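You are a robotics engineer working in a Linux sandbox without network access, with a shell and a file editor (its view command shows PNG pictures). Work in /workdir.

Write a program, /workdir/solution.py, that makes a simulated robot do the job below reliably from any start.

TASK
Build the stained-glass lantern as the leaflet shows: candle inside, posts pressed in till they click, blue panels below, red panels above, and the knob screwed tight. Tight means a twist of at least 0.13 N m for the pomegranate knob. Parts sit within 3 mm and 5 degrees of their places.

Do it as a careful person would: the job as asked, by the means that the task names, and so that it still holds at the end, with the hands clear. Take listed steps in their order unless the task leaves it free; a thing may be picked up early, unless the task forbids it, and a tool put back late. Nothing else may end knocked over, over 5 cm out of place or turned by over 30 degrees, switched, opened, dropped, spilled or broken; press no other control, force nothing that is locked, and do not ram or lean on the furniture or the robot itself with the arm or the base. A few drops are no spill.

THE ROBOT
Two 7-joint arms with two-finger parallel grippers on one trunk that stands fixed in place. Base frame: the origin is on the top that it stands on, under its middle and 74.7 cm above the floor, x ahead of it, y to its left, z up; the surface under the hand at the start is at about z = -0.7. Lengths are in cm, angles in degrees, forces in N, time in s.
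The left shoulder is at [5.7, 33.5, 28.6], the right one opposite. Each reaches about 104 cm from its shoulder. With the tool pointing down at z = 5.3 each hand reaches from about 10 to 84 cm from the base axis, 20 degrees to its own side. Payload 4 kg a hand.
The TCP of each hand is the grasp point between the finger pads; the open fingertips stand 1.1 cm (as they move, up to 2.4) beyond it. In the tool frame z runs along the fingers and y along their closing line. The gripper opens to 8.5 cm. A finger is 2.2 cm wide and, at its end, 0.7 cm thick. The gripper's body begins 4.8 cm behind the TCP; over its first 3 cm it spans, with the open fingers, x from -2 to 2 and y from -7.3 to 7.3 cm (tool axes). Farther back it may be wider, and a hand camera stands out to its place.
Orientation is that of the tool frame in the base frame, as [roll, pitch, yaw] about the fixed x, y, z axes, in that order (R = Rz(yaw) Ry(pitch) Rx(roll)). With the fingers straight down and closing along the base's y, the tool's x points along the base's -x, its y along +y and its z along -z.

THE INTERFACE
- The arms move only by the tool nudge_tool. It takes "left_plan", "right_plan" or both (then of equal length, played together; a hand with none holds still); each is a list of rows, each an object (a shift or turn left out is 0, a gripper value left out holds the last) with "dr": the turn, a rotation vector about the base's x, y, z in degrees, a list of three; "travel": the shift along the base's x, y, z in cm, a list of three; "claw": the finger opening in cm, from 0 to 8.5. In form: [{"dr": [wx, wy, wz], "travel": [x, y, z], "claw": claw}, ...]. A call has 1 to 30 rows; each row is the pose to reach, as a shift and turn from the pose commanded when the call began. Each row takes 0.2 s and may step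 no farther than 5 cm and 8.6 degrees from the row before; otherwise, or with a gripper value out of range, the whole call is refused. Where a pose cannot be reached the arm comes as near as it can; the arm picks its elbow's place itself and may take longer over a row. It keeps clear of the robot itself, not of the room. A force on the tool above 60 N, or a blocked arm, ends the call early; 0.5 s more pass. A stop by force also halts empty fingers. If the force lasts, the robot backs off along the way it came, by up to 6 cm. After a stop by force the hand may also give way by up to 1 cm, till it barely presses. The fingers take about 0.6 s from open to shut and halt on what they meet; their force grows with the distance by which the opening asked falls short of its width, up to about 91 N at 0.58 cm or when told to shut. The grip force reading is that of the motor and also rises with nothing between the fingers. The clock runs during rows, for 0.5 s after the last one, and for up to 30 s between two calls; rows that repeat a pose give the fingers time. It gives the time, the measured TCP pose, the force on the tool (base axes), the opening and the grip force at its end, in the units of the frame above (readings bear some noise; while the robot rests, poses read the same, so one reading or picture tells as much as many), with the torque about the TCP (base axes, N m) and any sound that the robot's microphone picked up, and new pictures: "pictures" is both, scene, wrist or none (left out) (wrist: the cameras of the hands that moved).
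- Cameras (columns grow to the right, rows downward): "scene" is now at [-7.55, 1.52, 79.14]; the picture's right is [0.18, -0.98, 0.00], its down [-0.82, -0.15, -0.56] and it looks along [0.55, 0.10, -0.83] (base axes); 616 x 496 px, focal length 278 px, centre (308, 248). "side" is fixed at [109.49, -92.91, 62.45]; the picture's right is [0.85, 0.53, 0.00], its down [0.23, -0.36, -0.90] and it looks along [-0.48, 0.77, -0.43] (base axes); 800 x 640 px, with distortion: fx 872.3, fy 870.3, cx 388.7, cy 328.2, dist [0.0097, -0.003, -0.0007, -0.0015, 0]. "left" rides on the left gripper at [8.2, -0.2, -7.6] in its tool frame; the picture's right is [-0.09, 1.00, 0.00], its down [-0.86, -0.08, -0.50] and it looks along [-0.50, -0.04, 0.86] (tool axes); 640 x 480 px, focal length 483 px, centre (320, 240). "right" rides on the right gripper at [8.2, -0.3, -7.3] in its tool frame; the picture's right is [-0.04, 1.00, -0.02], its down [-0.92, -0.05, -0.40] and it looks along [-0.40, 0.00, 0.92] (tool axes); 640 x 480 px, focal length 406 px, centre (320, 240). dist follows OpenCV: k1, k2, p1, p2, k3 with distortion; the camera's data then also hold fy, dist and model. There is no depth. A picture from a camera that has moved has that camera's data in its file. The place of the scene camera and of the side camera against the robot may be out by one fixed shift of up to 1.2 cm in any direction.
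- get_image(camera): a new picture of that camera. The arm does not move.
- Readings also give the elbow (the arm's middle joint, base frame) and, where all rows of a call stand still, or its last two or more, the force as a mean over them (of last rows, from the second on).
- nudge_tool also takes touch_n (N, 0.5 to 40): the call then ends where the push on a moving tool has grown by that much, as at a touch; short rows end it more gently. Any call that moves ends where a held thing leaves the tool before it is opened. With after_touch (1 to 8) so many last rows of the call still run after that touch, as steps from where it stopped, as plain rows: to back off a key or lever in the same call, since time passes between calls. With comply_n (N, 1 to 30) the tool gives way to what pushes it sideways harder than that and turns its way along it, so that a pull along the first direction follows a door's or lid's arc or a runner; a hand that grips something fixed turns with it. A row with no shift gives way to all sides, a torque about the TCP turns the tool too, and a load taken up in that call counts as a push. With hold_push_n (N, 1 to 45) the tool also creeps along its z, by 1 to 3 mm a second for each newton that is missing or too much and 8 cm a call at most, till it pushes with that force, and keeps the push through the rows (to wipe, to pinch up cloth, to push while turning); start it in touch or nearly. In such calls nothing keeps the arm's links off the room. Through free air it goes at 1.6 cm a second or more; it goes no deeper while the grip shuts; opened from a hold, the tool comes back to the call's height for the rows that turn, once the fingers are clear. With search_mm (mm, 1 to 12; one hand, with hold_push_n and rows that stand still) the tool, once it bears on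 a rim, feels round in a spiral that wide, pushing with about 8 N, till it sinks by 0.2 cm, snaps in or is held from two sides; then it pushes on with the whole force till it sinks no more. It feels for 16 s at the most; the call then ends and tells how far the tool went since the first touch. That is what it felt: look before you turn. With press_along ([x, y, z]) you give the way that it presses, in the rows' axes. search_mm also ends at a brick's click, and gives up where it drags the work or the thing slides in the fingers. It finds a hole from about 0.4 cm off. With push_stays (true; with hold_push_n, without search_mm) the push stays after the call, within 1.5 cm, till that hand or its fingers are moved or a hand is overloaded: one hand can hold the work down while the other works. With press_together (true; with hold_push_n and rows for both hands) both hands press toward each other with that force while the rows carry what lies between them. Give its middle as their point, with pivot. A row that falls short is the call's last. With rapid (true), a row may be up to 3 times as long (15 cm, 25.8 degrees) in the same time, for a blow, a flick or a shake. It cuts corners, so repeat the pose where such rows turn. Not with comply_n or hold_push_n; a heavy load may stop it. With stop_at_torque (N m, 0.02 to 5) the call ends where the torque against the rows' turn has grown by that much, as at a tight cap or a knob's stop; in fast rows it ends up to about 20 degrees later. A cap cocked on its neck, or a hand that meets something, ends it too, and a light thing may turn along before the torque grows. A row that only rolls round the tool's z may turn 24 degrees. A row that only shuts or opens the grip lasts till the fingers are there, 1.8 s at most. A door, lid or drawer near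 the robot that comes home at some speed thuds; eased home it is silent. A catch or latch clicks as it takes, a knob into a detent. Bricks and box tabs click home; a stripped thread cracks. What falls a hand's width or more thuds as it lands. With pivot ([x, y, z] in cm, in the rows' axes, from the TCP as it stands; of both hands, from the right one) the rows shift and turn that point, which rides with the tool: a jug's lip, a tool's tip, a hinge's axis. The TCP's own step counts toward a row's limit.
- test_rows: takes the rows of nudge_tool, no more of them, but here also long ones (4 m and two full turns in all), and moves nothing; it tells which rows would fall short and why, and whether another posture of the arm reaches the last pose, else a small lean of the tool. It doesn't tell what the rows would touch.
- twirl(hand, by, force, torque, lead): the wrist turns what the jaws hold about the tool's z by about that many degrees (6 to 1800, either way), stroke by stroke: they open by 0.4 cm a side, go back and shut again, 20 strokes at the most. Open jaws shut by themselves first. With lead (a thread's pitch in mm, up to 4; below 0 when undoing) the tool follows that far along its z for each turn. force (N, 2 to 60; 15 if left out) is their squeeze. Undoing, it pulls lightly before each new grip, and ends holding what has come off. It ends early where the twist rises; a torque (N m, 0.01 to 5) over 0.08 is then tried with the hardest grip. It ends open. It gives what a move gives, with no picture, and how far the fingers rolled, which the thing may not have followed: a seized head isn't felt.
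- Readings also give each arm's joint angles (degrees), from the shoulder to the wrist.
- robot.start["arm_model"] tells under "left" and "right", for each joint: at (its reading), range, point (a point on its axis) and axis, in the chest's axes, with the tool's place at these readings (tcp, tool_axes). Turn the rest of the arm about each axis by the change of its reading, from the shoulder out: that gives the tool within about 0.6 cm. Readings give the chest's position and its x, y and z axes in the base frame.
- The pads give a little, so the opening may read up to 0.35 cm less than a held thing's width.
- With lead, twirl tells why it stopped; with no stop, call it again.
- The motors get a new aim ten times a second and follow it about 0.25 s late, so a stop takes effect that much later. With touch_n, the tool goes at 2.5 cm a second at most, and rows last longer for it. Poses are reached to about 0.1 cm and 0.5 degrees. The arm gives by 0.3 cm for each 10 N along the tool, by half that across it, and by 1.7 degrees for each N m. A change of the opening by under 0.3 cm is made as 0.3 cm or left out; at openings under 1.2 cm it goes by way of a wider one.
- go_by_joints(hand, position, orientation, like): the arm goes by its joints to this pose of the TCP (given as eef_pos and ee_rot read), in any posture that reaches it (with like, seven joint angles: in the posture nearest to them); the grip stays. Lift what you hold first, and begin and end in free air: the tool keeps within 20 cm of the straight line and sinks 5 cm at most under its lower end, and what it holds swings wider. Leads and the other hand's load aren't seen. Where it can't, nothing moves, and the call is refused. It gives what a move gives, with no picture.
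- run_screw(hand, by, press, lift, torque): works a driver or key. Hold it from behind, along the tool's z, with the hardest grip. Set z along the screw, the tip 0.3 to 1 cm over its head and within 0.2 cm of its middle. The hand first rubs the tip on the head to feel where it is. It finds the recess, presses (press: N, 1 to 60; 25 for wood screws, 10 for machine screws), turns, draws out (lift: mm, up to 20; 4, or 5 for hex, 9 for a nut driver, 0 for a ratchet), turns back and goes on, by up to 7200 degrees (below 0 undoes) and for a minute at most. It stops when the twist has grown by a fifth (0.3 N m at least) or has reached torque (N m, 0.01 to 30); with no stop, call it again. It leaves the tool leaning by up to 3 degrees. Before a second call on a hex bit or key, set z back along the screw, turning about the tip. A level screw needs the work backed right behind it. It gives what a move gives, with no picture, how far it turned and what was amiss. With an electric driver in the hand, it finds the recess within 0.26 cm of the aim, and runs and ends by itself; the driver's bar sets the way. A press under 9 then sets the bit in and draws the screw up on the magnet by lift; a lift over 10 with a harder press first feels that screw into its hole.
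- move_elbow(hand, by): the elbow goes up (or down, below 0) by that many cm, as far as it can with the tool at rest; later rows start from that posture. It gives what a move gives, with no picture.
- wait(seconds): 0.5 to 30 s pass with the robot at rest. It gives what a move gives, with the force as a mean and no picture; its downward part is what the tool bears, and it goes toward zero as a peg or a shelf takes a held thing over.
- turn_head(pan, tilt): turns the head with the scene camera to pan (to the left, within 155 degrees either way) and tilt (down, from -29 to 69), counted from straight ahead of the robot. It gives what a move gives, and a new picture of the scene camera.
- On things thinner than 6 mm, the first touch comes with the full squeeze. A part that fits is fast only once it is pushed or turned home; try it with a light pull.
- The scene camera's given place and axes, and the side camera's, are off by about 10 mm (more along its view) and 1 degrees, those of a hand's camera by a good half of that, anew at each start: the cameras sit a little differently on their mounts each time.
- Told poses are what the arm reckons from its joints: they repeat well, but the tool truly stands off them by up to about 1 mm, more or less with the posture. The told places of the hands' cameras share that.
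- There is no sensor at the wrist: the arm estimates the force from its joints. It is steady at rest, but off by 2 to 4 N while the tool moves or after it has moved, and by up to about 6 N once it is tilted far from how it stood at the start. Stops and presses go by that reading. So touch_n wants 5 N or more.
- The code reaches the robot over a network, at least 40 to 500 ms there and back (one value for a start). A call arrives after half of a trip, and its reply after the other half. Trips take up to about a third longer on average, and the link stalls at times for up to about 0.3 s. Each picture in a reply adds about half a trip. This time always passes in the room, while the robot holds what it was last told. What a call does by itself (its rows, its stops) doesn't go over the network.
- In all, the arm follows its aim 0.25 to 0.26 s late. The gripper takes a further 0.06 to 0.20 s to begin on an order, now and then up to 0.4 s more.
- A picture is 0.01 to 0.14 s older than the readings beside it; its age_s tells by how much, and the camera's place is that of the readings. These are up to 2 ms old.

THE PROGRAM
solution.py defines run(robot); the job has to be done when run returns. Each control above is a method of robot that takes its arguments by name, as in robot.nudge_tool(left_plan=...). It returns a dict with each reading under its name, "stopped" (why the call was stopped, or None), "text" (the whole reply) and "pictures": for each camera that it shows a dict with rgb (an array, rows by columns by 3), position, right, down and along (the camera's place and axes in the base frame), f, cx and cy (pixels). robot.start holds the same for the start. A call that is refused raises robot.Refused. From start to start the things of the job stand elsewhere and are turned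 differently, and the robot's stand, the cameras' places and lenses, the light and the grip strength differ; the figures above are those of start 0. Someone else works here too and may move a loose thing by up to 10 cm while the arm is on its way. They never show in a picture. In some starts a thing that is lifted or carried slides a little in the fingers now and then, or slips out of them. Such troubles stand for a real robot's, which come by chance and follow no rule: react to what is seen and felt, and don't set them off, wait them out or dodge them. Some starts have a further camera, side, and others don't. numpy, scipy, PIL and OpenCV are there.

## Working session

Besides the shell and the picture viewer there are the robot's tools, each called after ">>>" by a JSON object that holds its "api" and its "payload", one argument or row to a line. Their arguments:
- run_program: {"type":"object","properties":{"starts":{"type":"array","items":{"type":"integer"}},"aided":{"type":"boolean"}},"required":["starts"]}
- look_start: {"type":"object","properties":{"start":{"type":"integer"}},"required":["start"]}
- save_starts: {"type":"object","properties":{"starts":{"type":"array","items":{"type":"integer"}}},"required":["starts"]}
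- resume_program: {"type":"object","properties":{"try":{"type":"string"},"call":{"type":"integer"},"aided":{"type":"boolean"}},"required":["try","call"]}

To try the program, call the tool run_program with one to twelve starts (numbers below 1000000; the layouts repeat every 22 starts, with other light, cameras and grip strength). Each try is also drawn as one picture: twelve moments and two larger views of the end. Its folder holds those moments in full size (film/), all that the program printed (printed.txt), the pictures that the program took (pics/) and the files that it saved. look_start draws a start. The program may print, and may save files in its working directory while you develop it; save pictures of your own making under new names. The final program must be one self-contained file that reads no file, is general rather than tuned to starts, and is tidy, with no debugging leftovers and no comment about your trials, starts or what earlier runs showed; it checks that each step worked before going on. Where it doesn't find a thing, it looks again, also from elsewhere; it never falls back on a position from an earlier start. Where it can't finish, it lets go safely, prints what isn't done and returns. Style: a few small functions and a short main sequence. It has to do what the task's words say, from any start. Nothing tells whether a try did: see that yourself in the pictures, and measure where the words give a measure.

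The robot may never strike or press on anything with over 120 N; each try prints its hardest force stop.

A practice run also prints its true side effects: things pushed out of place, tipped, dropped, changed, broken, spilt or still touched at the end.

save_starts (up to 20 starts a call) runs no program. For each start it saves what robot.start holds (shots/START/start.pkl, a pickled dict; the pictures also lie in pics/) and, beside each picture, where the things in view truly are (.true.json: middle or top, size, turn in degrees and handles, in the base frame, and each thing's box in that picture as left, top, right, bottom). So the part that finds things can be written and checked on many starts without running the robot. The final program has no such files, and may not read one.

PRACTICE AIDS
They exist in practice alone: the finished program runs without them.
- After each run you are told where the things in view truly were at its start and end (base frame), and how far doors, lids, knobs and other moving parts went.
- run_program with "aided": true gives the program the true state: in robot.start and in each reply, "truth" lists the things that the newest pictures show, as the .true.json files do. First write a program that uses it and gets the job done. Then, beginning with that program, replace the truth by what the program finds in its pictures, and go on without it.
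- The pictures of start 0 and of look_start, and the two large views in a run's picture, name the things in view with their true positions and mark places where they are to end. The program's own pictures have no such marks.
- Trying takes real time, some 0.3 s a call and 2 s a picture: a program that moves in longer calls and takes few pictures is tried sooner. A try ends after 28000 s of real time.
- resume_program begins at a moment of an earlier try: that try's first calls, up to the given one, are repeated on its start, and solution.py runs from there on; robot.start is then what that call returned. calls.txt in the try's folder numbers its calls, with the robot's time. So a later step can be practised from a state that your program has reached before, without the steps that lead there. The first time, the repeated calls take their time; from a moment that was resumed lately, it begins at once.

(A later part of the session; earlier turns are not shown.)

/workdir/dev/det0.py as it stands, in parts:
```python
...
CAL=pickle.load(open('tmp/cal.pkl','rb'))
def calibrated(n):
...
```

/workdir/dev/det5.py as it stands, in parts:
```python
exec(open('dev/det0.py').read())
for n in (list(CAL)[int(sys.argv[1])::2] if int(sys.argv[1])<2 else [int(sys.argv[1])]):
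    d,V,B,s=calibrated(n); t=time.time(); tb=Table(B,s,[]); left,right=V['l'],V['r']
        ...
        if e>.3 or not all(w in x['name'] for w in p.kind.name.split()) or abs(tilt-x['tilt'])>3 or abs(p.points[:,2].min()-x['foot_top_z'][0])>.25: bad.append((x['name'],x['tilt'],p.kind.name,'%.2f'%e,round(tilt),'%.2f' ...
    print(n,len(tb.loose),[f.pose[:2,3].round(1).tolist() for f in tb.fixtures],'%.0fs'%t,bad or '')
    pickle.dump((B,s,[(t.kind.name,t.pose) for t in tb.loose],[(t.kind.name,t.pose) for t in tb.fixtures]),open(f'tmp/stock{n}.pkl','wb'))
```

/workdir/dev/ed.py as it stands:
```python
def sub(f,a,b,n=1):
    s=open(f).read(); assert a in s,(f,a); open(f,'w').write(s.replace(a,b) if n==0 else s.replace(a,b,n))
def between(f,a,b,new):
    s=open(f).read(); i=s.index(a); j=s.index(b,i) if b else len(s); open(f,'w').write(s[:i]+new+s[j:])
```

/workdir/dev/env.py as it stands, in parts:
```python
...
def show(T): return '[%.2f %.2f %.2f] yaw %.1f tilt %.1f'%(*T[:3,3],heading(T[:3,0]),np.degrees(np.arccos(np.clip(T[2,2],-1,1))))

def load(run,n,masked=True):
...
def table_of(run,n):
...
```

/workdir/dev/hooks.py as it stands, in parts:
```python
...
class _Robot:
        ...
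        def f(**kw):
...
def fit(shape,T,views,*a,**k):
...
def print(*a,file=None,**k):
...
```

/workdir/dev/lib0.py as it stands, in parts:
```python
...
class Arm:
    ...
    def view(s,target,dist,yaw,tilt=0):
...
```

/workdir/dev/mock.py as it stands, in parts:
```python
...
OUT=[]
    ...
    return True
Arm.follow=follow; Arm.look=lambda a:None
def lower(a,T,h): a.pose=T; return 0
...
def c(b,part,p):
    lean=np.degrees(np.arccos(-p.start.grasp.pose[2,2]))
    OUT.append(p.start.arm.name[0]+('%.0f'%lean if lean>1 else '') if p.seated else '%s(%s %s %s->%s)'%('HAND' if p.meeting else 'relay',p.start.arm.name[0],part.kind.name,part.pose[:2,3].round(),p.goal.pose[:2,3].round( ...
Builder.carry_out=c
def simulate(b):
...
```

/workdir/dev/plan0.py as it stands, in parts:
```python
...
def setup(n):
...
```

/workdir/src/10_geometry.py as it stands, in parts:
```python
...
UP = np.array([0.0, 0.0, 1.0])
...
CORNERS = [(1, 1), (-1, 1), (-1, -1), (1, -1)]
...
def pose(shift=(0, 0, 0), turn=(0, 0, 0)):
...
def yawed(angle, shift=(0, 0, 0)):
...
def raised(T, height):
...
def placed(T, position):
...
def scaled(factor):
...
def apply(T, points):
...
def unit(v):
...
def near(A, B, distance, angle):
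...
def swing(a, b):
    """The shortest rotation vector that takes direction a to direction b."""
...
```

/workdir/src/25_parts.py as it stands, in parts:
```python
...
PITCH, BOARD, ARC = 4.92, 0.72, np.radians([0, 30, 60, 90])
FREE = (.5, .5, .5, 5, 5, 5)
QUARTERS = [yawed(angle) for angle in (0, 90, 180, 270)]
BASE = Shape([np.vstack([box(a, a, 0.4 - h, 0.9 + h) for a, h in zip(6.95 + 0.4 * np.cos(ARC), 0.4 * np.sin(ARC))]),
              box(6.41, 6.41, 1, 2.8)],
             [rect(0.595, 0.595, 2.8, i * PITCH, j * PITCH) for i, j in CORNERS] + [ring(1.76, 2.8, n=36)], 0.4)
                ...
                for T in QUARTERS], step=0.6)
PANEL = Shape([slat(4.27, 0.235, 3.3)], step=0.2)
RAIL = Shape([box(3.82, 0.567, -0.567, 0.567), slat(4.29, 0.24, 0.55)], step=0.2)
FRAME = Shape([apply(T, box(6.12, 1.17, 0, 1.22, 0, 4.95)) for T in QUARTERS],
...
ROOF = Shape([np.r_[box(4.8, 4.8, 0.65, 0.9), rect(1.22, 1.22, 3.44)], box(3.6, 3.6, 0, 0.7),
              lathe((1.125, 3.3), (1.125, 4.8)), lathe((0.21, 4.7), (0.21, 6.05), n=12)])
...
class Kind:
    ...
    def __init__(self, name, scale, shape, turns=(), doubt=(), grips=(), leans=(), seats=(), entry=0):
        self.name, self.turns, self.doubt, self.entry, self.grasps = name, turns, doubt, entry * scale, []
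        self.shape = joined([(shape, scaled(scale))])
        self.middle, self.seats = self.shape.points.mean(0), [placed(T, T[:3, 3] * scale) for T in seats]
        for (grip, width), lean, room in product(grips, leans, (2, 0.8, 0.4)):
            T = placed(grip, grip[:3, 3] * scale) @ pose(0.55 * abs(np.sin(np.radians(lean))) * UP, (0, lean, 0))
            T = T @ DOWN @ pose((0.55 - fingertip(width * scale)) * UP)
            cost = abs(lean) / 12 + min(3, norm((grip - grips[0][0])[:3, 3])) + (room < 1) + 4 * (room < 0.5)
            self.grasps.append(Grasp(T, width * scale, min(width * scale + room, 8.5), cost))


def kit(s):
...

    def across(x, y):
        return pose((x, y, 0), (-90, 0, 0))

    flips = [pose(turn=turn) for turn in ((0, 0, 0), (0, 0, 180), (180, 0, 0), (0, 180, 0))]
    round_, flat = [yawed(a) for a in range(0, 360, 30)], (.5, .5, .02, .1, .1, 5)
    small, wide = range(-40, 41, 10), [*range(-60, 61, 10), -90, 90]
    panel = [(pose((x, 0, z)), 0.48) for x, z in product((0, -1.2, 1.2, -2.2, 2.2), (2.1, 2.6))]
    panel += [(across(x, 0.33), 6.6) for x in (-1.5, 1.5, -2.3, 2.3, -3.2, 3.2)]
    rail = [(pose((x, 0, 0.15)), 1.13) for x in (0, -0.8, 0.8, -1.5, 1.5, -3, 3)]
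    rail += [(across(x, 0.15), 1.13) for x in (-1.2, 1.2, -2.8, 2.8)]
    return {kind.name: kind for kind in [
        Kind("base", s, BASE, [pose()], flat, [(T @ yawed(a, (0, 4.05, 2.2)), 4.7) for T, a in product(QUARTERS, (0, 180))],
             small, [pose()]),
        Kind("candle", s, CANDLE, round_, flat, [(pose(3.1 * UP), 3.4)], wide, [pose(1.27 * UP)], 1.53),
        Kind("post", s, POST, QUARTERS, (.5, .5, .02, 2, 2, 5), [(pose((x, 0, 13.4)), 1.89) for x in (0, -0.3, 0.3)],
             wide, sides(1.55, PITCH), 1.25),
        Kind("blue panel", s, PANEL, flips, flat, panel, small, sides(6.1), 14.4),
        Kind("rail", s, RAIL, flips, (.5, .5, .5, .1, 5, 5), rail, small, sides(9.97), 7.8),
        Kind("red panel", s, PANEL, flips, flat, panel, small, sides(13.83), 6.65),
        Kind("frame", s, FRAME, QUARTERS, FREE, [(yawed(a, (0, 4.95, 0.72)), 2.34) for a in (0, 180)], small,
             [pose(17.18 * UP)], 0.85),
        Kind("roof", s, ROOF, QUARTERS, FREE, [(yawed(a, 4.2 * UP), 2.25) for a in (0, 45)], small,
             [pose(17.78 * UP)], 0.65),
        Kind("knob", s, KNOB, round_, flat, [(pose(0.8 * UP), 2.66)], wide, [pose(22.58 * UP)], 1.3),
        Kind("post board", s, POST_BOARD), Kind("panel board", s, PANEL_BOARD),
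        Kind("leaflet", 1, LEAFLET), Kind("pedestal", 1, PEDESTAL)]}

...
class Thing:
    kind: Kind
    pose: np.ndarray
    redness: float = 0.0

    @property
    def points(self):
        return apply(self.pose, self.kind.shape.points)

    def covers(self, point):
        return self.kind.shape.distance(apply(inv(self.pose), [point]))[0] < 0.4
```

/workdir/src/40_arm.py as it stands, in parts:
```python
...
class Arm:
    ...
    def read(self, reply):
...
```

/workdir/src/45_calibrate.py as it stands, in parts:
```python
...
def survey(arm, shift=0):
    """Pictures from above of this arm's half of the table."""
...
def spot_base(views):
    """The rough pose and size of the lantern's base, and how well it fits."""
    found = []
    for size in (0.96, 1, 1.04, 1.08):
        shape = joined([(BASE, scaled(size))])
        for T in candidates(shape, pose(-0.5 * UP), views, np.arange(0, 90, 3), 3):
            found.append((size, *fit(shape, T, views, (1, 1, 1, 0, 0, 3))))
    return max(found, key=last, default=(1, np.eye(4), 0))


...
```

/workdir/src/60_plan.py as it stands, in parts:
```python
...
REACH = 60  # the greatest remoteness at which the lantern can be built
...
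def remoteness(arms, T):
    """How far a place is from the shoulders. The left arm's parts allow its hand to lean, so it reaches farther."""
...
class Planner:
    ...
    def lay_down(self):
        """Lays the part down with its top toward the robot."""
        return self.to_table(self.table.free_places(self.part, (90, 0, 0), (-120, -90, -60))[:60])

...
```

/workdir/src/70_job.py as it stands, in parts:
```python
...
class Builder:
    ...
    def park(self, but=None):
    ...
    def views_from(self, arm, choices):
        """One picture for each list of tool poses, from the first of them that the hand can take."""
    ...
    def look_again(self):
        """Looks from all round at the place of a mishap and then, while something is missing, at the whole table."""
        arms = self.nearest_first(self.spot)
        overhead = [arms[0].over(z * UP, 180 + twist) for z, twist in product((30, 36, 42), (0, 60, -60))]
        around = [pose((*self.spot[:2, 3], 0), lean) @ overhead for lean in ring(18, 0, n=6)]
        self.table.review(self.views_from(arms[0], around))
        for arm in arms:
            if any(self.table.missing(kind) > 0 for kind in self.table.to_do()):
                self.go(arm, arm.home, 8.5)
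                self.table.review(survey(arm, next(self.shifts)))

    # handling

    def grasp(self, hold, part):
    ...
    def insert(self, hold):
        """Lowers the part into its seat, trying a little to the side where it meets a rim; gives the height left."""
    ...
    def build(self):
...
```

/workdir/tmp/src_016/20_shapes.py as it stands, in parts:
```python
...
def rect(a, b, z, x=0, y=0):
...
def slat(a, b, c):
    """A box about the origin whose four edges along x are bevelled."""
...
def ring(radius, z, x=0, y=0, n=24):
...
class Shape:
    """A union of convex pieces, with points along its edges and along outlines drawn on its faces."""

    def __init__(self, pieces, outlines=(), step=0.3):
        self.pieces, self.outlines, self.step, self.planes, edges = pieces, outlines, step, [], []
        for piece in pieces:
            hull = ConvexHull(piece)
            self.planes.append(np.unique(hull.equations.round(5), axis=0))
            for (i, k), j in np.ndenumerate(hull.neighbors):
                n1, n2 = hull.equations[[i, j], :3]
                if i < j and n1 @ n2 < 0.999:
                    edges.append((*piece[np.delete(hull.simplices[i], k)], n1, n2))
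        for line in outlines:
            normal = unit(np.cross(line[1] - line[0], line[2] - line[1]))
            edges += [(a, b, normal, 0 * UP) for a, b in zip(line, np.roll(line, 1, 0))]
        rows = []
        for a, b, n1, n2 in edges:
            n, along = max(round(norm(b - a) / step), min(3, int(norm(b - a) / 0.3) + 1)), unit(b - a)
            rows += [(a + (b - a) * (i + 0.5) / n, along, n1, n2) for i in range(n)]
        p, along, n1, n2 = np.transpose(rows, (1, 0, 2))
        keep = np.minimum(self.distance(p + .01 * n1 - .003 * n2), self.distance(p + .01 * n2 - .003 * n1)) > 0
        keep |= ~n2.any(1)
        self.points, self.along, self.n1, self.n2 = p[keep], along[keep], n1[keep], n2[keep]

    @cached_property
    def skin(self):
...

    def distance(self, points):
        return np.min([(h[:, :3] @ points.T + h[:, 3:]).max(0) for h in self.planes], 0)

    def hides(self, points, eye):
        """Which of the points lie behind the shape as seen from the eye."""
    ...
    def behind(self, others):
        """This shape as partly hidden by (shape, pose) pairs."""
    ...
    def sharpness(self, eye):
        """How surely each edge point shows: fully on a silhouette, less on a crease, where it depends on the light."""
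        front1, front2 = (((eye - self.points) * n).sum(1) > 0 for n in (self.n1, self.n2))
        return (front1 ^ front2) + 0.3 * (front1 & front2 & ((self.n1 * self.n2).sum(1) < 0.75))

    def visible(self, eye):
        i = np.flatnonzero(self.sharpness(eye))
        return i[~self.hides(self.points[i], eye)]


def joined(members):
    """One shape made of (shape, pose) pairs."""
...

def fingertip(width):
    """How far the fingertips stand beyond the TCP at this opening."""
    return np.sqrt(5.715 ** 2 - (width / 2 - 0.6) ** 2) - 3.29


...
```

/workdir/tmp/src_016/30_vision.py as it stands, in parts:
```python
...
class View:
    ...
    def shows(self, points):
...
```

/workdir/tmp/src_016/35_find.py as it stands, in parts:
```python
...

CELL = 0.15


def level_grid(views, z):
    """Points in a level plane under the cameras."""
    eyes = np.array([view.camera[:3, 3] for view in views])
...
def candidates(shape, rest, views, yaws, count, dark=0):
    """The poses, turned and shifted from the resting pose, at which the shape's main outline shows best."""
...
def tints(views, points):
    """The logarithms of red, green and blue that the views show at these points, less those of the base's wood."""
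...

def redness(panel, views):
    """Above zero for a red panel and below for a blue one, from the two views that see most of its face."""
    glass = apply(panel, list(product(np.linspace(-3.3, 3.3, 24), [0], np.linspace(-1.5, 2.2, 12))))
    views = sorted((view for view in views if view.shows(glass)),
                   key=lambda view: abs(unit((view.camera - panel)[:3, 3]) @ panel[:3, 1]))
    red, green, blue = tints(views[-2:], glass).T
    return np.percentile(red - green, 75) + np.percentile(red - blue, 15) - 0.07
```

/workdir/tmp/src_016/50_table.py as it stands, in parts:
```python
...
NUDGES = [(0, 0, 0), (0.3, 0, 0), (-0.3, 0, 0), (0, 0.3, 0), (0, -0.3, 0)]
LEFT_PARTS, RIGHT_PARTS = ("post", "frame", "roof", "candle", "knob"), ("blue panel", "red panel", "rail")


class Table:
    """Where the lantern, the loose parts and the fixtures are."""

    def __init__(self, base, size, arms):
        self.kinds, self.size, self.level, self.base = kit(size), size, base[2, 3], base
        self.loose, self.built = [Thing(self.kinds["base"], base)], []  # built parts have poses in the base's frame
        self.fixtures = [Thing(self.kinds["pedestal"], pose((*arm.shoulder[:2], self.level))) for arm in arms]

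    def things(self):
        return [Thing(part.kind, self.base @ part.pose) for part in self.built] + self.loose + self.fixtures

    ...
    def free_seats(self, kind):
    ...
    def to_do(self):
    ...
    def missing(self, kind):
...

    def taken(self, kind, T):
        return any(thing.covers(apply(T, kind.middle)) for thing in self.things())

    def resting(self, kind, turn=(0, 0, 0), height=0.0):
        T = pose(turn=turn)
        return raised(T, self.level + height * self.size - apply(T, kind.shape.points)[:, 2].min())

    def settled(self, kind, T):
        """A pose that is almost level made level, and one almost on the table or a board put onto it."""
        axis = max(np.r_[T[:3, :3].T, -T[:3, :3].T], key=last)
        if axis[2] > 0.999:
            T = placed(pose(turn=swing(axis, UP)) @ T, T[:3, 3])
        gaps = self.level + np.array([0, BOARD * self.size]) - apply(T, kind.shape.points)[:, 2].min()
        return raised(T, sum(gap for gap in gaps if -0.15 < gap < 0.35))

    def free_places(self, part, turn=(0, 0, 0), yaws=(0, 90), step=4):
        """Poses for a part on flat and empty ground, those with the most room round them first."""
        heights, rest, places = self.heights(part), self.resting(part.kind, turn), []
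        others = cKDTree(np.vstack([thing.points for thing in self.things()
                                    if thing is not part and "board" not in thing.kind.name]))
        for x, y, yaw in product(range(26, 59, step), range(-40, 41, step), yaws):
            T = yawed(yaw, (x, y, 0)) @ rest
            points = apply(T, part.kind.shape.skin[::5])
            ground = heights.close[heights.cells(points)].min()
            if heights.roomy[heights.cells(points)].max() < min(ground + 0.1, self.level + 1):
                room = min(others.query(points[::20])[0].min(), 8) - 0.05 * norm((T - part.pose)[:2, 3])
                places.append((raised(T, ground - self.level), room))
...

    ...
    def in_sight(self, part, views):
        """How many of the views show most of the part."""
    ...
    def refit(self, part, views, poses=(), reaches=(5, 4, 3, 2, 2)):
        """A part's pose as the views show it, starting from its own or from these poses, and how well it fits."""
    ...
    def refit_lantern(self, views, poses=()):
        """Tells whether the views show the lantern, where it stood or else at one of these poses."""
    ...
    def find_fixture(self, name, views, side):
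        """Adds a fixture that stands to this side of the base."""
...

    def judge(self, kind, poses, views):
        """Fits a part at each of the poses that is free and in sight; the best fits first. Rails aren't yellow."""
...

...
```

View /tmp/m.png

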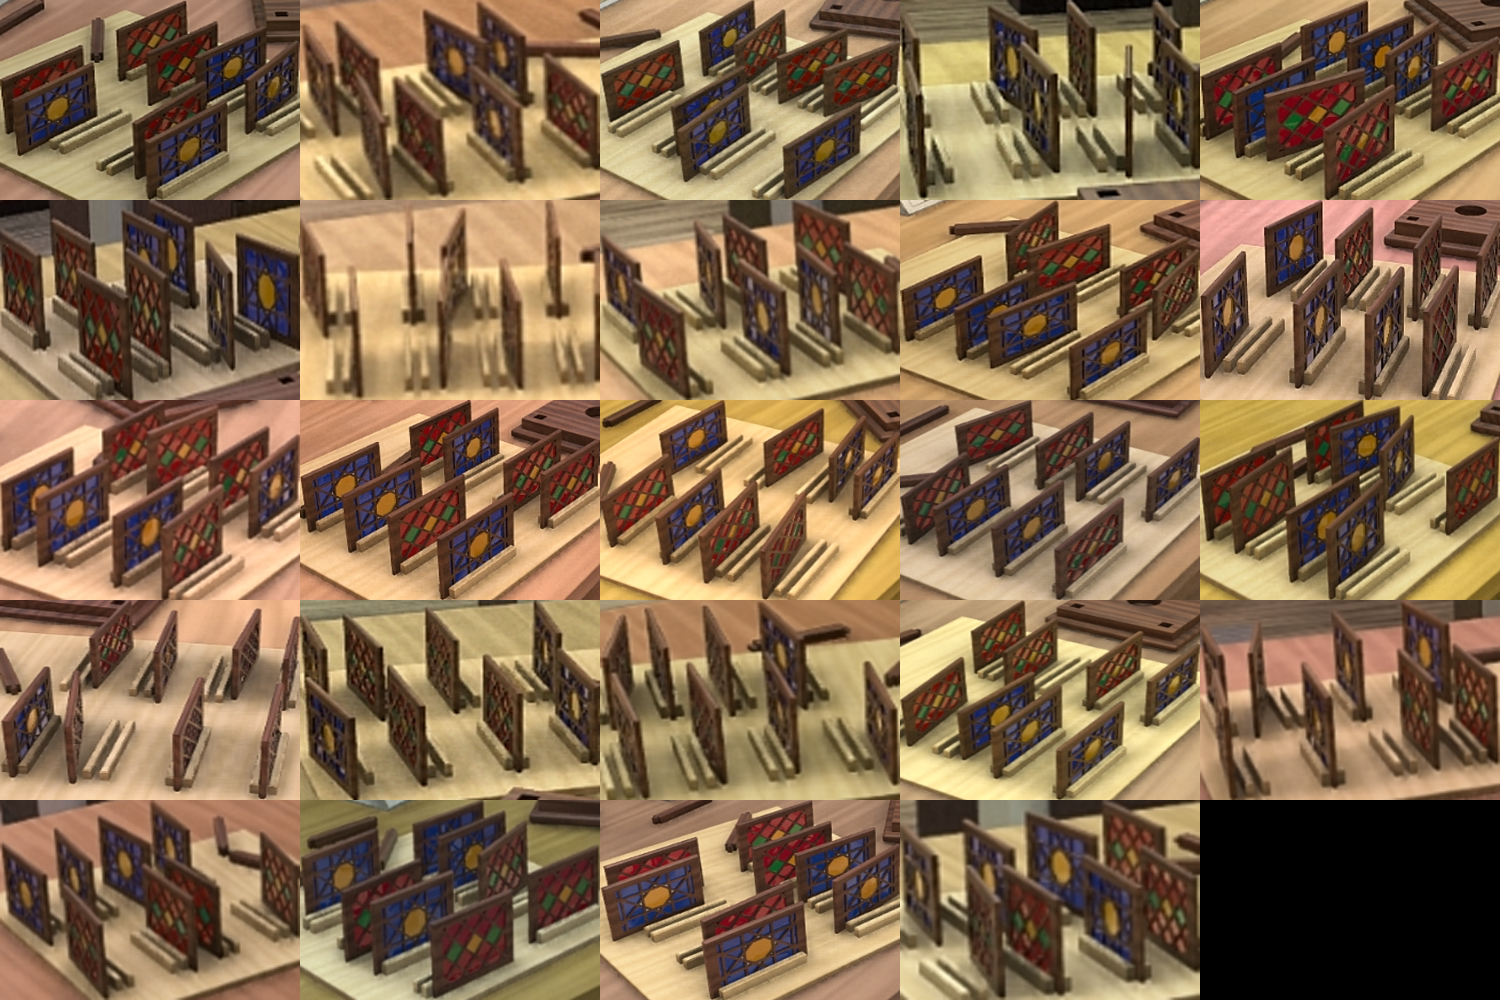

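```bash
cd /workdir && export OMP_NUM_THREADS=1 OPENBLAS_NUM_THREADS=1 && cat > tmp/e.py <<'EOF'
import sys; sys.path.insert(0,'dev')
from ed import *
S='src/20_shapes.py'; P='src/25_parts.py'
between(S,'    """A union of convex','        for piece in pieces:\n            hull','''    """A union of convex pieces, with points along its edges and along outlines drawn on its faces.

    Sunken outlines, such as panes behind a lattice, show only when they are seen face-on.
    """

    def __init__(self, pieces, outlines=(), step=0.3, sunken=False):
        self.pieces, self.outlines, self.step, self.planes, edges = pieces, () if sunken else outlines, step, [], []
''')
sub(S,'''p[keep], along[keep], n1[keep], n2[keep]
''','''p[keep], along[keep], n1[keep], n2[keep]
        self.least_cosine = 0.72 * sunken * ~self.n2.any(1)
''')
sub(S,'''front1, front2 = (((eye - self.points) * n).sum(1) > 0 for n in (self.n1, self.n2))''','''rays = unit(eye - self.points)
        front1, front2 = ((rays * n).sum(1) > self.least_cosine for n in (self.n1, self.n2))''')
sub(S,'''def fingertip(width)''','''def glazed(panes):
    """A panel with these panes on both faces."""
    return Shape([slat(4.27, 0.235, 3.3)], [apply(pose(turn=(a, 0, 0)), pane) for pane in panes for a in (90, -90)], 0.2, True)


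def fingertip(width)''')
sub(P,'''PANEL = Shape([slat(4.27, 0.235, 3.3)], step=0.2)
''','''BLUE_PANEL = glazed([apply(yawed(22.5), ring(1.3, 0.1, n=8))] + [rect(0.78, 0.57, 0.1, 2.19 * i, 2 * j) for i, j in CORNERS])
RED_PANEL = glazed([ring(0.9, 0.1, 1.03 * i, 1.03 * j, 4) for i, j in CORNERS + [(-2, 0), (0, 0), (2, 0)]])
''')
sub(P,'"blue panel", s, PANEL','"blue panel", s, BLUE_PANEL'); sub(P,'"red panel", s, PANEL','"red panel", s, RED_PANEL')
sub(P,'''        self.shape = joined([(shape, scaled(scale))])
''','''        self.shape = shape.resized(scale)
''')
sub(S,'''    def distance(self''','''    def resized(self, factor):
        shape = copy(self)
        shape.points, shape.skin = self.points * factor, self.skin * factor
        shape.pieces, shape.outlines = ([line * factor for line in lines] for lines in (self.pieces, self.outlines))
        shape.planes = [planes * [1, 1, 1, factor] for planes in self.planes]
        return shape

    def distance(self''')
sub('src/45_calibrate.py','joined([(BASE, scaled(size))])','BASE.resized(size)')
EOF
python tmp/e.py; cat > tmp/a.py <<'EOF'
import sys; sys.path.insert(0,"dev")
from env import *
R='016_start24'; t=table_of(R,231); V=[load(R,n) for n in range(243,254,2)]
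Q=pickle.load(open('tmp/shingle.pkl','rb')); k=t.kinds['blue panel']
def blue(y,r,a,b,x,z): return glazed([apply(yawed(22.5), ring(r, y, n=8))] + [rect(a, b, y, x * i, z * j) for i, j in CORNERS])
def red(y,r,p): return glazed([ring(r, y, p * i, p * j, 4) for i, j in CORNERS + [(-2, 0), (0, 0), (2, 0)]])
def ev(sh,idx):
    out=[fit(sh.resized(t.size).behind([(k.shape,inv(Q[i])@O) for j,O in enumerate(Q) if j<i]),Q[i],V,FREE) for i in idx]
    return np.mean([s for T,s in out]),out
for f,q,idx in((blue,[.1,1.3,.78,.57,2.19,2],[0]),(red,[.1,.9,1.03],[1,2,3])):
    q=np.array(q); best=ev(f(*q),idx)[0]; print(best)
    for d in (.04,.04,.02,.02,.01):
        for i in range(len(q)):
            for sg in (1,-1):
                p=q.copy(); p[i]+=sg*d; s=ev(f(*p),idx)[0]
                if s>best: best,q=s,p
    print(q,best,[(show(T),round(s,2)) for T,s in ev(f(*q),idx)[1]])
EOF
python tmp/a.py
```

```text
0.646838195191199
[0.1  1.3  0.78 0.57 2.19 2.  ] 0.646838195191199 [('[47.05 -17.98 2.00] yaw 90.8 tilt 69.6', np.float64(0.65))]
0.634242016203951
[0.1  0.9  1.03] 0.634242016203951 [('[53.12 -17.96 2.15] yaw 90.6 tilt 87.2', np.float64(0.6)), ('[58.47 -18.36 2.09] yaw 91.9 tilt 82.6', np.float64(0.63)), ('[64.28 -17.94 2.10] yaw 86.2 tilt 89.9', np.float64(0.68))]
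```

```bash
cd /workdir && export OMP_NUM_THREADS=1 OPENBLAS_NUM_THREADS=1 && cat > tmp/e.py <<'EOF'
import sys; sys.path.insert(0,'dev')
from ed import *
S='src/20_shapes.py'
sub(S,'self.least_cosine = 0.72 * sunken * ~self.n2.any(1)','self.sunken = sunken & ~self.n2.any(1)')
sub(S,'> self.least_cosine for','> 0.72 * self.sunken for')
sub(S,'return i[~self.hides(self.points[i], eye)]','return i[~self.hides(self.points[i] + 0.25 * self.sunken[i, None] * self.n1[i], eye)]')
EOF
python tmp/e.py; python tmp/a.py
```

```text
0.6416248852249012
[0.05 1.26 0.75 0.55 2.19 1.99] 0.6799827879257255 [('[47.06 -17.90 2.03] yaw 90.9 tilt 69.7', np.float64(0.68))]
0.5858348478407661
[0.05 0.9  1.07] 0.6299728069941736 [('[53.14 -17.91 2.15] yaw 90.1 tilt 87.5', np.float64(0.62)), ('[58.43 -18.28 2.14] yaw 91.7 tilt 82.6', np.float64(0.62)), ('[64.49 -18.01 2.06] yaw 86.9 tilt 92.6', np.float64(0.64))]
```

```bash
cd /workdir && export OMP_NUM_THREADS=1 OPENBLAS_NUM_THREADS=1 && cat dev/det0.py && cat > tmp/a.py <<'EOF'
exec(open('dev/det0.py').read())
for n in CAL:
    d,V,B,s=calibrated(n); _,_,loose,fix=pickle.load(open(f'tmp/stock{n}.pkl','rb')); K=kit(s); out=[]
    for name in ('candle','knob','post','roof','frame'):
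        T=[T for k,T in loose if k==name][0]; k=K[name]
        c=np.median(tints(V['l'],apply(T,(k.shape.points+k.middle)/2)),0); out.append('%s %s'%(name,c.round(1)))
    c=np.median(tints(V['l'],apply(B,ring(11,0))),0)
    print(n,*out,'table',c.round(1))
EOF
python tmp/a.py
```

```text
exec(open('dev/env.py').read())
CAL=pickle.load(open('tmp/cal.pkl','rb'))
def calibrated(n):
    d=pickle.load(open(glob.glob(f'runs/009_start{n}/data.pkl')[-1],'rb')); V={}
    for h in 'lr':
        V[h]=[View(d['views'][h+'s%d'%k]['picture'],d['views'][h+'s%d'%k]['tool'],CAL[n][h][0],np.zeros(3)).mask_out(fingers(8.53)) for k in (0,1,2,3,8,7,6,5,4)]
        w=np.median(tints(V[h],apply(CAL[n][h][1],ring(3.3,2.8,n=60))),0)
        for v in V[h]: v.wood=w
    return d,V,CAL[n]['l'][1],(CAL[n]['l'][2]+CAL[n]['r'][2])/2
23 candle [0.5 0.6 0.6] knob [-0.1 -0.7 -0.6] post [-0.7 -0.8 -1. ] roof [-0.2 -0.3 -0.8] frame [0.3 0.4 0.3] table [0.3 0.3 0.1]
24 candle [0.5 0.7 0.7] knob [ 0.1 -0.6 -0.5] post [-0.6 -0.7 -1. ] roof [-0.2 -0.3 -1. ] frame [0.3 0.4 0.3] table [0.3 0.4 0.2]
27 candle [0.5 0.7 0.6] knob [ 0.  -0.8 -0.6] post [-0.7 -0.7 -1. ] roof [-0.1 -0.2 -1. ] frame [0.3 0.4 0.2] table [ 0.2  0.1 -0.1]
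28 candle [0.5 0.6 0.6] knob [ 0.2 -0.5 -0.5] post [-0.6 -0.7 -0.8] roof [-0.  -0.2 -0.9] frame [0.4 0.5 0.3] table [0.4 0.4 0.4]
32 candle [0.6 0.7 0.7] knob [-0.1 -0.6 -0.7] post [-0.5 -0.5 -0.7] roof [-0.1 -0.2 -0.7] frame [0.4 0.4 0.4] table [0.4 0.5 0.2]
35 candle [0.5 0.7 0.6] knob [-0.  -0.6 -0.5] post [-0.7 -0.7 -0.9] roof [-0.1 -0.2 -0.8] frame [0.2 0.3 0.2] table [ 0.3  0.2 -0.1]
36 candle [0.5 0.7 0.7] knob [ 0.1 -0.5 -0.5] post [-0.6 -0.7 -0.9] roof [-0.1 -0.2 -0.8] frame [0.3 0.4 0.2] table [0.1 0.1 0.2]
38 candle [0.5 0.7 0.7] knob [ 0.1 -0.7 -0.5] post [-0.6 -0.7 -0.9] roof [-0.1 -0.3 -0.9] frame [0.4 0.5 0.3] table [0.4 0.4 0.1]
39 candle [0.4 0.5 0.5] knob [-0.1 -0.7 -0.6] post [-0.8 -0.9 -1.1] roof [-0.2 -0.2 -0.7] frame [0.2 0.3 0.2] table [0.3 0.3 0.2]
41 candle [0.6 0.8 0.7] knob [ 0.1 -0.5 -0.4] post [-0.6 -0.6 -0.8] roof [-0.1 -0.2 -0.9] frame [0.4 0.5 0.4] table [0.4 0.5 0.3]
43 candle [0.6 0.7 0.7] knob [ 0.1 -0.6 -0.4] post [-0.6 -0.6 -0.8] roof [-0.1 -0.2 -0.9] frame [0.4 0.5 0.3] table [0.3 0.3 0.2]
```

```bash
cd /workdir && export OMP_NUM_THREADS=1 OPENBLAS_NUM_THREADS=1 && cat > tmp/e.py <<'EOF'
import sys; sys.path.insert(0,'dev')
from ed import *
T='src/50_table.py'; P='src/25_parts.py'
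sub(T,'''

class Table:''','''# What a part's tint should be: weights for red, green and blue, and the least that they add up to.
COLOURS = {"candle": ((0, 0, 1), 0.35), "knob": ((1, -1, 0), 0.3), "rail": ((1, -2, 1), 0)}


class Table:''')
between(T,'    def taken(','    def resting','''    def taken(self, part):
        return any(thing.covers(apply(part.pose, part.kind.middle)) for thing in self.things())

''')
between(T,'    def judge(',None,'''    def guesses(self, kind, views, turns, heights):
        """Parts of this kind wherever the views suggest one, resting in one of these ways."""
        poses, count = [], 50 if kind.name == "rail" else 4 * self.missing(kind) + 6
        for rest in (self.resting(kind, *way) for way in product(turns, heights)):
            radius = norm(apply(rest, kind.shape.points)[:, :2], axis=1).max()
            alike = sum(np.allclose(rest[2], (rest @ turn)[2]) for turn in kind.turns)
            poses += candidates(kind.shape, rest, views, np.arange(0, 360 / alike, 17 / radius), count, kind.name in ("post", "knob"))
        return [Thing(kind, T) for T in poses]

    def judge(self, guess, views):
        """The part that a guess leads to, and how well its edges and its colour agree with the views."""
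        kind, (T, score) = guess.kind, self.refit(guess, views)
        weights, least = COLOURS.get(kind.name, (0 * UP, 0))
        colour = np.median(tints(views, apply(T, (kind.shape.points + kind.middle) / 2)) @ weights)
        return Thing(kind, T), score - max(0, least - colour)

    def find(self, guesses, views, standards=(0.62, 0.5)):
        """Adds missing parts from the best guesses. Guesses that fall short are shifted, tipped and tried again."""
        for enough in standards:
            fits = sorted((self.judge(guess, views) for guess in guesses if self.missing(guess.kind) > 0
                           and not self.taken(guess) and self.in_sight(guess, views) > 1), key=last, reverse=True)
            for part, score in fits:
                if self.missing(part.kind) > 0 and score > enough and not self.taken(part):
                    part.redness = redness(part, views)
                    self.loose.append(part)
            unsure = [part for part, _ in fits if self.missing(part.kind) > 0 and not self.taken(part)]
            guesses = [guess for part in unsure[:8] for guess in part.variations()]

    def sort_panels(self):
        blue, red = self.kinds["blue panel"], self.kinds["red panel"]
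        panels = sorted((part for part in self.loose if part.kind in (blue, red)), key=lambda part: part.redness)
        blues = max(sum(part.redness < 0 for part in panels), len(panels) - len(self.free_seats(red)))
        for i, part in enumerate(panels):
            part.kind = blue if i < min(blues, len(self.free_seats(blue))) else red

    def take_stock(self, left, right):
        self.find_fixture("leaflet", left[6:] + right, (-1, 0))
        self.find_fixture("post board", left, (0, 1))
        self.find_fixture("panel board", right, (0, -1))
        for name in LEFT_PARTS + RIGHT_PARTS:
            views, turns = left if name in LEFT_PARTS else right, [UPRIGHT, FALLEN] if name == "rail" else [UPRIGHT]
            self.find(self.guesses(self.kinds[name], views, turns, [BOARD] if name == "post" else [0, BOARD]), views)
        self.sort_panels()

    def forget(self, views):
        """Drops the loose parts that are no longer where they were."""
        for part in [part for part in self.loose if self.in_sight(part, views) > 1]:
            part.pose, score = self.refit(part, views)
            if score < 0.35:
                self.loose.remove(part)

    def search(self, views):
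        """Looks for the missing parts: standing, fallen, or left in or on their seats."""
        due = self.to_do()[0]
        guesses = [Thing(due, raised(seat, h)) for seat in self.free_seats(due) for h in np.arange(0, due.entry + 0.3, 0.4)]
        for kind in [kind for kind in self.to_do() if self.missing(kind) > 0]:
            guesses += self.guesses(kind, views, [UPRIGHT], (0, BOARD, 1.7))
            if kind.name not in ("base", "frame", "roof"):
                guesses += self.guesses(kind, views, [FALLEN], (0, BOARD, 1.2, 1.7, 2.2, 2.7))
        self.find(guesses, views, (0.62, 0.56, 0.5))
        self.sort_panels()

    def review(self, views):
        """After a mishap, finds the lantern and the parts again. One that sits right and needs no force is built."""
        base, due = self.kinds["base"], self.to_do()[0]
        if self.built and not self.refit_lantern(views):
            guesses = self.guesses(base, views, [UPRIGHT], [0])
            self.refit_lantern(views, [T for guess in guesses for T in guess.pose @ QUARTERS])
        self.forget(views)
        self.search(views)
        for part, seat in product(self.loose, self.free_seats(due)):
            fits = any(near(T, seat, 0.28, 2.5) for T in part.pose @ due.turns)
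            if part.kind is due and fits and due.name not in ("base", "post", "knob"):
                self.loose.remove(part)
                self.built.append(Thing(due, inv(self.base) @ seat))


''')
sub(T,'''LEFT_PARTS, RIGHT''','''UPRIGHT, FALLEN = (0, 0, 0), (90, 0, 0)
LEFT_PARTS, RIGHT''')
sub(T,'turn=(0, 0, 0)','turn=UPRIGHT',0)
sub('src/60_plan.py','(90, 0, 0), (-120','FALLEN, (-120')
between(P,'    def covers',None,'''    def covers(self, point):
        return self.kind.shape.distance(apply(inv(self.pose), [point]))[0] < (0.3 if self.kind.grasps else -0.1)

    def variations(self):
        """The same thing slid along its length, or tipped about its top."""
        along = self.pose[:3, np.ptp(self.kind.shape.points, axis=0).argmax()]
        top = pose((*self.pose[:2, 3], self.points[:, 2].max()))
        moves = [pose(d * along) for d in np.linspace(-3.5, 3.5, 11)]
        moves += [top @ pose(turn=a * along) @ inv(top) for a in (-45, -25, -12, 12, 25, 45)]
        return [Thing(self.kind, move @ self.pose) for move in moves]


''')
between('src/35_find.py','def redness',None,'''def redness(part, views):
    """Above zero for a red panel and below for a blue one. If it stands its colour tells, else the panes that fitted."""
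    if abs(part.pose[2, 1]) > 0.6:
        return 1 if part.kind.name == "red panel" else -1
    glass = apply(part.pose, list(product(np.linspace(-3.3, 3.3, 24), [0], np.linspace(-1.5, 2.2, 12))))
    views = sorted((view for view in views if view.shows(glass)),
                   key=lambda view: abs(unit((view.camera - part.pose)[:3, 3]) @ part.pose[:3, 1]))
    red, green, blue = tints(views[-2:], glass).T
    return np.percentile(red - green, 75) + np.percentile(red - blue, 15) - 0.07


''')
J='src/70_job.py'
sub(J,'''        self.table.review(self.views_from(arms[0], around))
''','''        if len(views := self.views_from(arms[0], around)) > 2:
            self.table.review(views)
''')
sub(J,'''                self.table.review(survey(arm, next(self.shifts)))
''','''                self.table.review(survey(arm, next(self.shifts)))
        if len(self.table.built) == 1 and remoteness(self.arms, self.table.base) > REACH + 1:
            self.table.loose.append(Thing(self.table.built.pop().kind, self.table.base))
''')
EOF
python tmp/e.py; cat > dev/rev.py <<'EOF'
# rev.py run state views... : replays Table.review on saved views
import sys; sys.path.insert(0,"dev")
from env import *
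R=sys.argv[1]; t=table_of(R,int(sys.argv[2])); _j=Table.judge; L=[]
def j(t,g,v):
    o=_j(t,g,v); L.append(o); return o
Table.judge=j
for rng in sys.argv[3:]:
    a,b=map(int,rng.split('-')); V=[load(R,n) for n in range(a,b+1) if os.path.exists(f'runs/{R}/v{n:03d}.pkl')]
    old=list(t.loose); L.clear(); t0=time.time(); t.review(V); print(rng,'%.0fs'%(time.time()-t0),len(L),'missing',{n:t.missing(k) for n,k in t.kinds.items() if t.missing(k)>0},'built',len(t.built))
    print('  gone',[(p.kind.name,p.pose[:2,3].round()) for p in old if p not in t.loose])
    for p,s in L:
        if p in t.loose: print('  new',p.kind.name,show(p.pose),'%.2f'%s)
    for p,s in sorted([x for x in L if not t.taken(x[0])],key=last)[-3:]: print('  not',p.kind.name,show(p.pose),'%.2f'%s)
pickle.dump([(p.kind.name,p.pose,p.redness) for p in t.loose],open('tmp/rev.pkl','wb'))
EOF
(python dev/rev.py 016_start24 231 243-253 256-278 > tmp/o1 2>&1 &  python dev/rev.py 016_start23 71 97-107 >tmp/o2 2>&1; python dev/rev.py 016_start24 231 256-278 >>tmp/o2 2>&1; wait); cat tmp/o1 tmp/o2
```

```text
243-253 31s 417 missing {'red panel': 1} built 8
  gone [('red panel', array([ 62., -18.])), ('red panel', array([ 57., -18.])), ('red panel', array([ 51., -18.])), ('blue panel', array([ 47., -18.]))]
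  new blue panel [47.06 -17.91 2.16] yaw 90.9 tilt 69.6 0.64
  new red panel [53.13 -17.92 2.13] yaw 90.5 tilt 86.9 0.57
  new red panel [58.39 -18.30 2.13] yaw 92.7 tilt 81.1 0.57
  not red panel [64.35 -18.01 2.10] yaw 87.8 tilt 90.0 0.39
  not red panel [64.27 -17.95 2.10] yaw 86.5 tilt 90.0 0.41
  not blue panel [47.21 -17.84 1.64] yaw 91.3 tilt 81.0 0.46
256-278 23s 36 missing {} built 8
  gone []
  new red panel [64.36 -17.87 2.21] yaw 87.6 tilt 90.0 0.65
  not red panel [47.16 -18.00 3.00] yaw 91.8 tilt 95.1 0.34
  not red panel [66.40 -18.16 3.38] yaw 88.2 tilt 0.0 0.38
  not red panel [47.27 -14.71 0.81] yaw 89.6 tilt 91.2 0.48
97-107 8s 63 missing {} built 1
  gone [('candle', array([46.,  4.]))]
  new candle [49.72 -15.76 1.64] yaw 22.6 tilt 0.0 0.74
  not candle [61.21 -29.96 -0.49] yaw -0.1 tilt 0.0 0.29
  not candle [53.29 -28.93 1.26] yaw -89.5 tilt 90.0 0.29
  not candle [67.91 14.05 3.68] yaw -95.1 tilt 90.0 0.31
256-278 65s 345 missing {} built 8
  gone [('red panel', array([ 62., -17.])), ('red panel', array([ 57., -19.])), ('red panel', array([ 51., -18.])), ('blue panel', array([ 47., -18.]))]
  new blue panel [47.10 -17.85 2.14] yaw 90.9 tilt 70.0 0.66
  new red panel [64.36 -17.89 2.23] yaw 87.9 tilt 90.0 0.58
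  new red panel [53.17 -17.84 2.26] yaw 90.9 tilt 90.0 0.57
  new red panel [58.43 -18.23 2.25] yaw 91.4 tilt 79.5 0.57
  not red panel [47.26 -17.87 1.03] yaw 90.7 tilt 90.0 0.41
  not red panel [47.26 -17.86 1.03] yaw 90.7 tilt 90.0 0.46
  not blue panel [47.26 -17.86 1.03] yaw 90.9 tilt 90.0 0.50
```

```bash
cd /workdir && export OMP_NUM_THREADS=1 OPENBLAS_NUM_THREADS=1 && cat > tmp/e.py <<'EOF'
import sys; sys.path.insert(0,'dev')
from ed import *
T='src/50_table.py'; P='src/25_parts.py'
between(T,'    def settled','    def free_places','''    def settled(self, kind, T):
        """A pose that is almost on the table or a board put onto it, and made level if it almost is."""
        axis = max(np.r_[T[:3, :3].T, -T[:3, :3].T], key=last)
        level = placed(pose(turn=swing(axis, UP)) @ T, T[:3, 3]) if axis[2] > 0.999 else T
        gaps = self.level + np.array([0, BOARD * self.size]) - apply(level, kind.shape.points)[:, 2].min()
        return next((raised(level, gap) for gap in gaps if -0.15 < gap < 0.35), T)

''')
sub(P,'ring(1.3, 0.1, n=8))] + [rect(0.78, 0.57, 0.1, 2.19','ring(1.27, 0.05, n=8))] + [rect(0.76, 0.55, 0.05, 2.19')
sub(P,'ring(0.9, 0.1, 1.03 * i, 1.03 * j, 4)','ring(0.9, 0.05, 1.05 * i, 1.05 * j, 4)')
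sub(P,'[(across(x, 0.33), 6.6) for x in (-1.5, 1.5, -2.3, 2.3, -3.2, 3.2)]','[(across(x, y), 6.6) for y, x in product((0.33, 0.5), (-1.5, 1.5, -2.3, 2.3, -3.2, 3.2))]')
sub('dev/mock.py',"Arm.follow=follow;","fit=lambda shape,T,*a:(T,1)\nArm.unwind=lambda a:(OUT.append('U'),setattr(a,'pose',a.home),setattr(a,'joints',[0]*7))\nArm.follow=follow;")
EOF
python tmp/e.py; cat > tmp/a.py <<'EOF'
import sys
exec(open('dev/mock.py').read().split("if __name__")[0])
b,_=setup(24); t=b.table=table_of('016_start24',231); t.loose=[Thing(t.kinds[n],*x) for n,*x in pickle.load(open('tmp/rev.pkl','rb'))]
t0=time.time(); print(simulate(b),time.time()-t0)
EOF
sed -i "s/OUT.append(p.start.arm.name\[0\]+(/OUT.append(p.start.arm.name[0]+('H%s>%s'%(p.start.grasp.pose[:3,3].round(1),p.goal.grasp.pose[:3,3].round(1)) if p.meeting else '')+(/" dev/mock.py
(python dev/mock.py 23 24 27 28 32 35 36 38 39 43 > tmp/o1 2>&1 & python dev/rev.py 016_start24 231 243-253 256-278 | grep new; python tmp/a.py; wait); cat tmp/o1
```

```text
  new blue panel [47.06 -17.90 2.17] yaw 90.9 tilt 69.6 0.68
  new red panel [53.14 -17.92 2.14] yaw 90.3 tilt 87.2 0.61
  new red panel [58.42 -18.27 2.17] yaw 92.1 tilt 80.5 0.58
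  new red panel [62.90 -19.15 2.35] yaw 3.0 tilt 94.7 0.52
U r rH[-3.2  1.7  0. ]>[-1.2  0.   4.5]90 r20 !UNREACH[58.80 4.17 22.97] yaw 107.3 tilt 160.0 r r r r rH[3.2 1.7 0. ]>[-1.2  0.   4.5]90 rH[-3.2  1.7  0. ]>[1.2 0.  4.5]90 rH[-3.2  1.7  0. ]>[-1.2  0.   4.5]90 l l l 16.210238456726074
23 U l30 l20 l20 l l r r r r r r rH[-3.2  2.1  0. ]>[-0.8  0.   2. ]90 rH[-3.2  2.1  0. ]>[0.8 0.  2. ]90 r r r r l10 l20 r 24s
24 U l l10 l l l r r r r r20 r r r r r r r l l l 23s
27 U l l10 l10 l10 l r r r r r r10 r relay(r rail [ 23. -35.]->[ 30. -40.]) r r r r r l10 l20 relay(l knob [42. 39.]->[42. 24.]) r 27s
28 U l30 l30 l10 l10 l r r r r r r r r r r r r l10 l20 r 22s
32 U l l l l l r r r r r r r relay(r rail [ 54. -15.]->[ 38. -24.]) r r r r r l l l 26s
35 U relay(l base [55.  3.]->[52.  0.]) l30 l10 l l l r r r r r r10 r r r r r r l l l 26s
36 U relay(l base [65.  4.]->[50. -2.]) l l10 l l l r r r r r r r r10 r r r r l l l 26s
38 U U relay(l base [54.  8.]->[42.  8.]) l10 l l l l r r r r r r r r r r r r l l l 29s
39 U l10 l l l l r r r r r l r rH[3.1 2.1 0. ]>[-1.5  0.   2. ]90 r r r r l l l 23s
43 U l l10 l l l r r r r r r r relay(r rail [ 20. -41.]->[ 34. -40.]) r r r r r l l10 l 24s
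```

```bash
cd /workdir && export OMP_NUM_THREADS=1 OPENBLAS_NUM_THREADS=1 && cat > tmp/e.py <<'EOF'
import sys; sys.path.insert(0,'dev')
from ed import *
T='src/50_table.py'; P='src/25_parts.py'; F='src/35_find.py'
between(T,"# What a part's tint",'\n\nclass Table','')
between(T,'        kind, (T, score) = guess.kind','    def find(self','''        T, score = self.refit(guess, views)
        part = Thing(guess.kind, T)
        return part, score - off_colour(part, views)

''')
sub(F,'CELL = 0.15\n','''CELL = 0.15
# What a part's tint should be: weights for red, green and blue, and the least that they add up to.
COLOURS = {"candle": ((0, 0, 1), 0.35), "knob": ((1, -1, 0), 0.3), "rail": ((1, -2, 1), 0),
           "blue panel": ((-1, 0, 1), 0.3), "red panel": ((-1, 1, 0), 0.25)}
''')
sub(F,'def redness(','''def off_colour(part, views):
    """How far a part's colour is from what it should be. A fallen panel is judged by the panes beside its middle."""
    name, points = part.kind.name, (part.kind.shape.points + part.kind.middle) / 2
    if name not in COLOURS or "panel" in name and not part.fallen:
        return 0
    if "panel" in name:
        points = list(product((-2.4, -2, 2, 2.4), [0], (-0.3, 0, 0.3)))
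    weights, least = COLOURS[name]
    return max(0, least - np.median(tints(views, apply(part.pose, points)) @ weights))


def redness(''')
sub(F,'if abs(part.pose[2, 1]) > 0.6:','if part.fallen:')
sub(P,'    def covers','''    @property
    def fallen(self):
        return abs(self.pose[2, 2]) < 0.8

    def covers''')
EOF
python tmp/e.py; (python dev/det5.py 0 > tmp/o1 2>&1 & python dev/rev.py 016_start24 231 243-253 256-278 | grep -E "new|not";  python dev/det5.py 1; wait); cat tmp/o1
cat > tmp/r.py <<'EOF'
RESUME='/workdir/runs/016_start24/s231.pkl'
def resumed(b):
    t=b.table; _N[0]=241; t.loose=[p for p in t.loose if norm(p.pose[:2,3]-[46.6,-18])>1]; b.spot=b.arms[1].pose
    b.look_again(); b.build(); b.park(); print('to do',[k.name for k in b.table.to_do()])
EOF
./build.sh tmp/r.py
```

```text
  new blue panel [47.06 -17.90 2.17] yaw 90.9 tilt 69.6 0.68
  new red panel [53.14 -17.92 2.14] yaw 90.3 tilt 87.2 0.61
  new red panel [58.42 -18.27 2.17] yaw 92.1 tilt 80.5 0.58
  new red panel [64.30 -17.95 2.10] yaw 86.7 tilt 90.5 0.66
  not blue panel [49.17 -17.96 2.11] yaw 90.8 tilt 88.6 0.38
  not blue panel [49.15 -17.96 2.14] yaw 90.8 tilt 89.2 0.38
  not blue panel [47.19 -17.79 1.45] yaw 90.9 tilt 82.7 0.45
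24 21 [[18.1, -1.9], [48.0, 30.1], [51.8, -24.6]] 50s 
28 21 [[26.5, -20.2], [53.6, 19.1], [57.0, -36.9]] 51s [('cross rail', 0, 'rail', '0.16', 8, '-0.00')]
35 21 [[24.1, 7.0], [56.1, 31.7], [61.4, -27.0]] 48s 
38 21 [[18.2, -1.9], [44.4, 36.4], [52.6, -19.5]] 45s 
41 21 [[23.5, -4.8], [56.6, 11.6], [52.7, -44.3]] 51s [('cross rail', 0, 'blue panel', '7.95', 0, '0.11')]
/workdir/dev/det5.py:8: RuntimeWarning: invalid value encountered in arccos
  tilt=np.degrees(np.arccos(abs(p.pose[2,2])))
23 21 [[30.3, -20.0], [54.4, 13.9], [52.1, -42.7]] 41s 
27 21 [[20.7, -3.7], [49.9, 23.5], [50.5, -35.9]] 53s [('cross rail', 0, 'rail', '0.21', 9, '0.06'), ('blue lattice panel', 0, 'blue panel', '0.21', 0, '-0.74'), ('cross rail', 0, 'rail', '0.10', 5, '-0.36')]
32 21 [[23.0, 5.1], [54.5, 28.4], [59.8, -26.0]] 47s [('lantern roof', 6, 'roof', '0.51', 7, '0.21')]
36 21 [[24.2, 7.4], [54.5, 30.2], [60.8, -27.9]] 42s [('cross rail', 0, 'rail', '21.24', 0, '0.70')]
39 21 [[20.6, 8.1], [46.4, 28.9], [55.6, -27.6]] 46s 
43 21 [[21.8, -4.2], [57.9, 17.6], [52.6, -39.2]] 42s 
```

```bash
cd /workdir && export OMP_NUM_THREADS=1 OPENBLAS_NUM_THREADS=1 && cat > tmp/e.py <<'EOF'
import sys; sys.path.insert(0,'dev')
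from ed import *
T='src/50_table.py'; P='src/25_parts.py'
between(T,'    def taken(','    def resting','''    def taken(self, part):
        """Whether something else is at the part's middle."""
        middle, margin = apply(part.pose, [part.kind.middle]), 0 if "panel" in part.kind.name and part.fallen else 0.35
        return any(thing.kind.shape.distance(apply(inv(thing.pose), middle))[0] < margin for thing in self.things())

''')
between(P,'    def covers','    def variations','')
sub('dev/det5.py',"for n in (list","_j=Table.judge; L={}\ndef j(t,g,v):\n    o=_j(t,g,v); L[o[0]]=o[1]; return o\nTable.judge=j\nfor n in (list")
sub('dev/det5.py',"    print(n,len","    bad+=[('FALSE',p.kind.name,show(p.pose),round(L[p],2)) for p in tb.loose[1:] if p.kind.name in RIGHT_PARTS and min(norm(x['centre'][:2]-p.pose[:2,3]) for x in d['truth'])>1]\n    print(n,len")
sub('dev/det5.py',"abs(p.pose[2,2])))","min(1,abs(p.pose[2,2]))))")
EOF
python tmp/e.py; (python dev/det5.py 41 > tmp/o1 2>&1 & python dev/det5.py 36; wait;  python dev/det5.py 27 & python dev/det5.py 28; wait); cat tmp/o1; python - <<'EOF'
exec(open('dev/env.py').read())
k=kit(1); print(k['knob'].middle, ROOF.distance(np.array([k['knob'].middle+[0,0,4.8]])))
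EOF
```

```text
36 21 [[24.2, 7.4], [54.5, 30.2], [60.8, -27.9]] 45s 
28 21 [[26.5, -20.2], [53.6, 19.1], [57.0, -36.9]] 47s [('cross rail', 0, 'rail', '0.16', 8, '-0.00')]
27 21 [[20.7, -3.7], [49.9, 23.5], [50.5, -35.9]] 49s [('cross rail', 0, 'rail', '0.21', 9, '0.06'), ('blue lattice panel', 0, 'blue panel', '0.21', 0, '-0.74'), ('cross rail', 0, 'rail', '0.10', 5, '-0.36')]
41 20 [[23.5, -4.8], [56.6, 11.6], [52.7, -44.3]] 52s [('cross rail', 0, 'blue panel', '7.95', 0, '0.11')]
[ 0.    -0.     1.471] [0.221]
```

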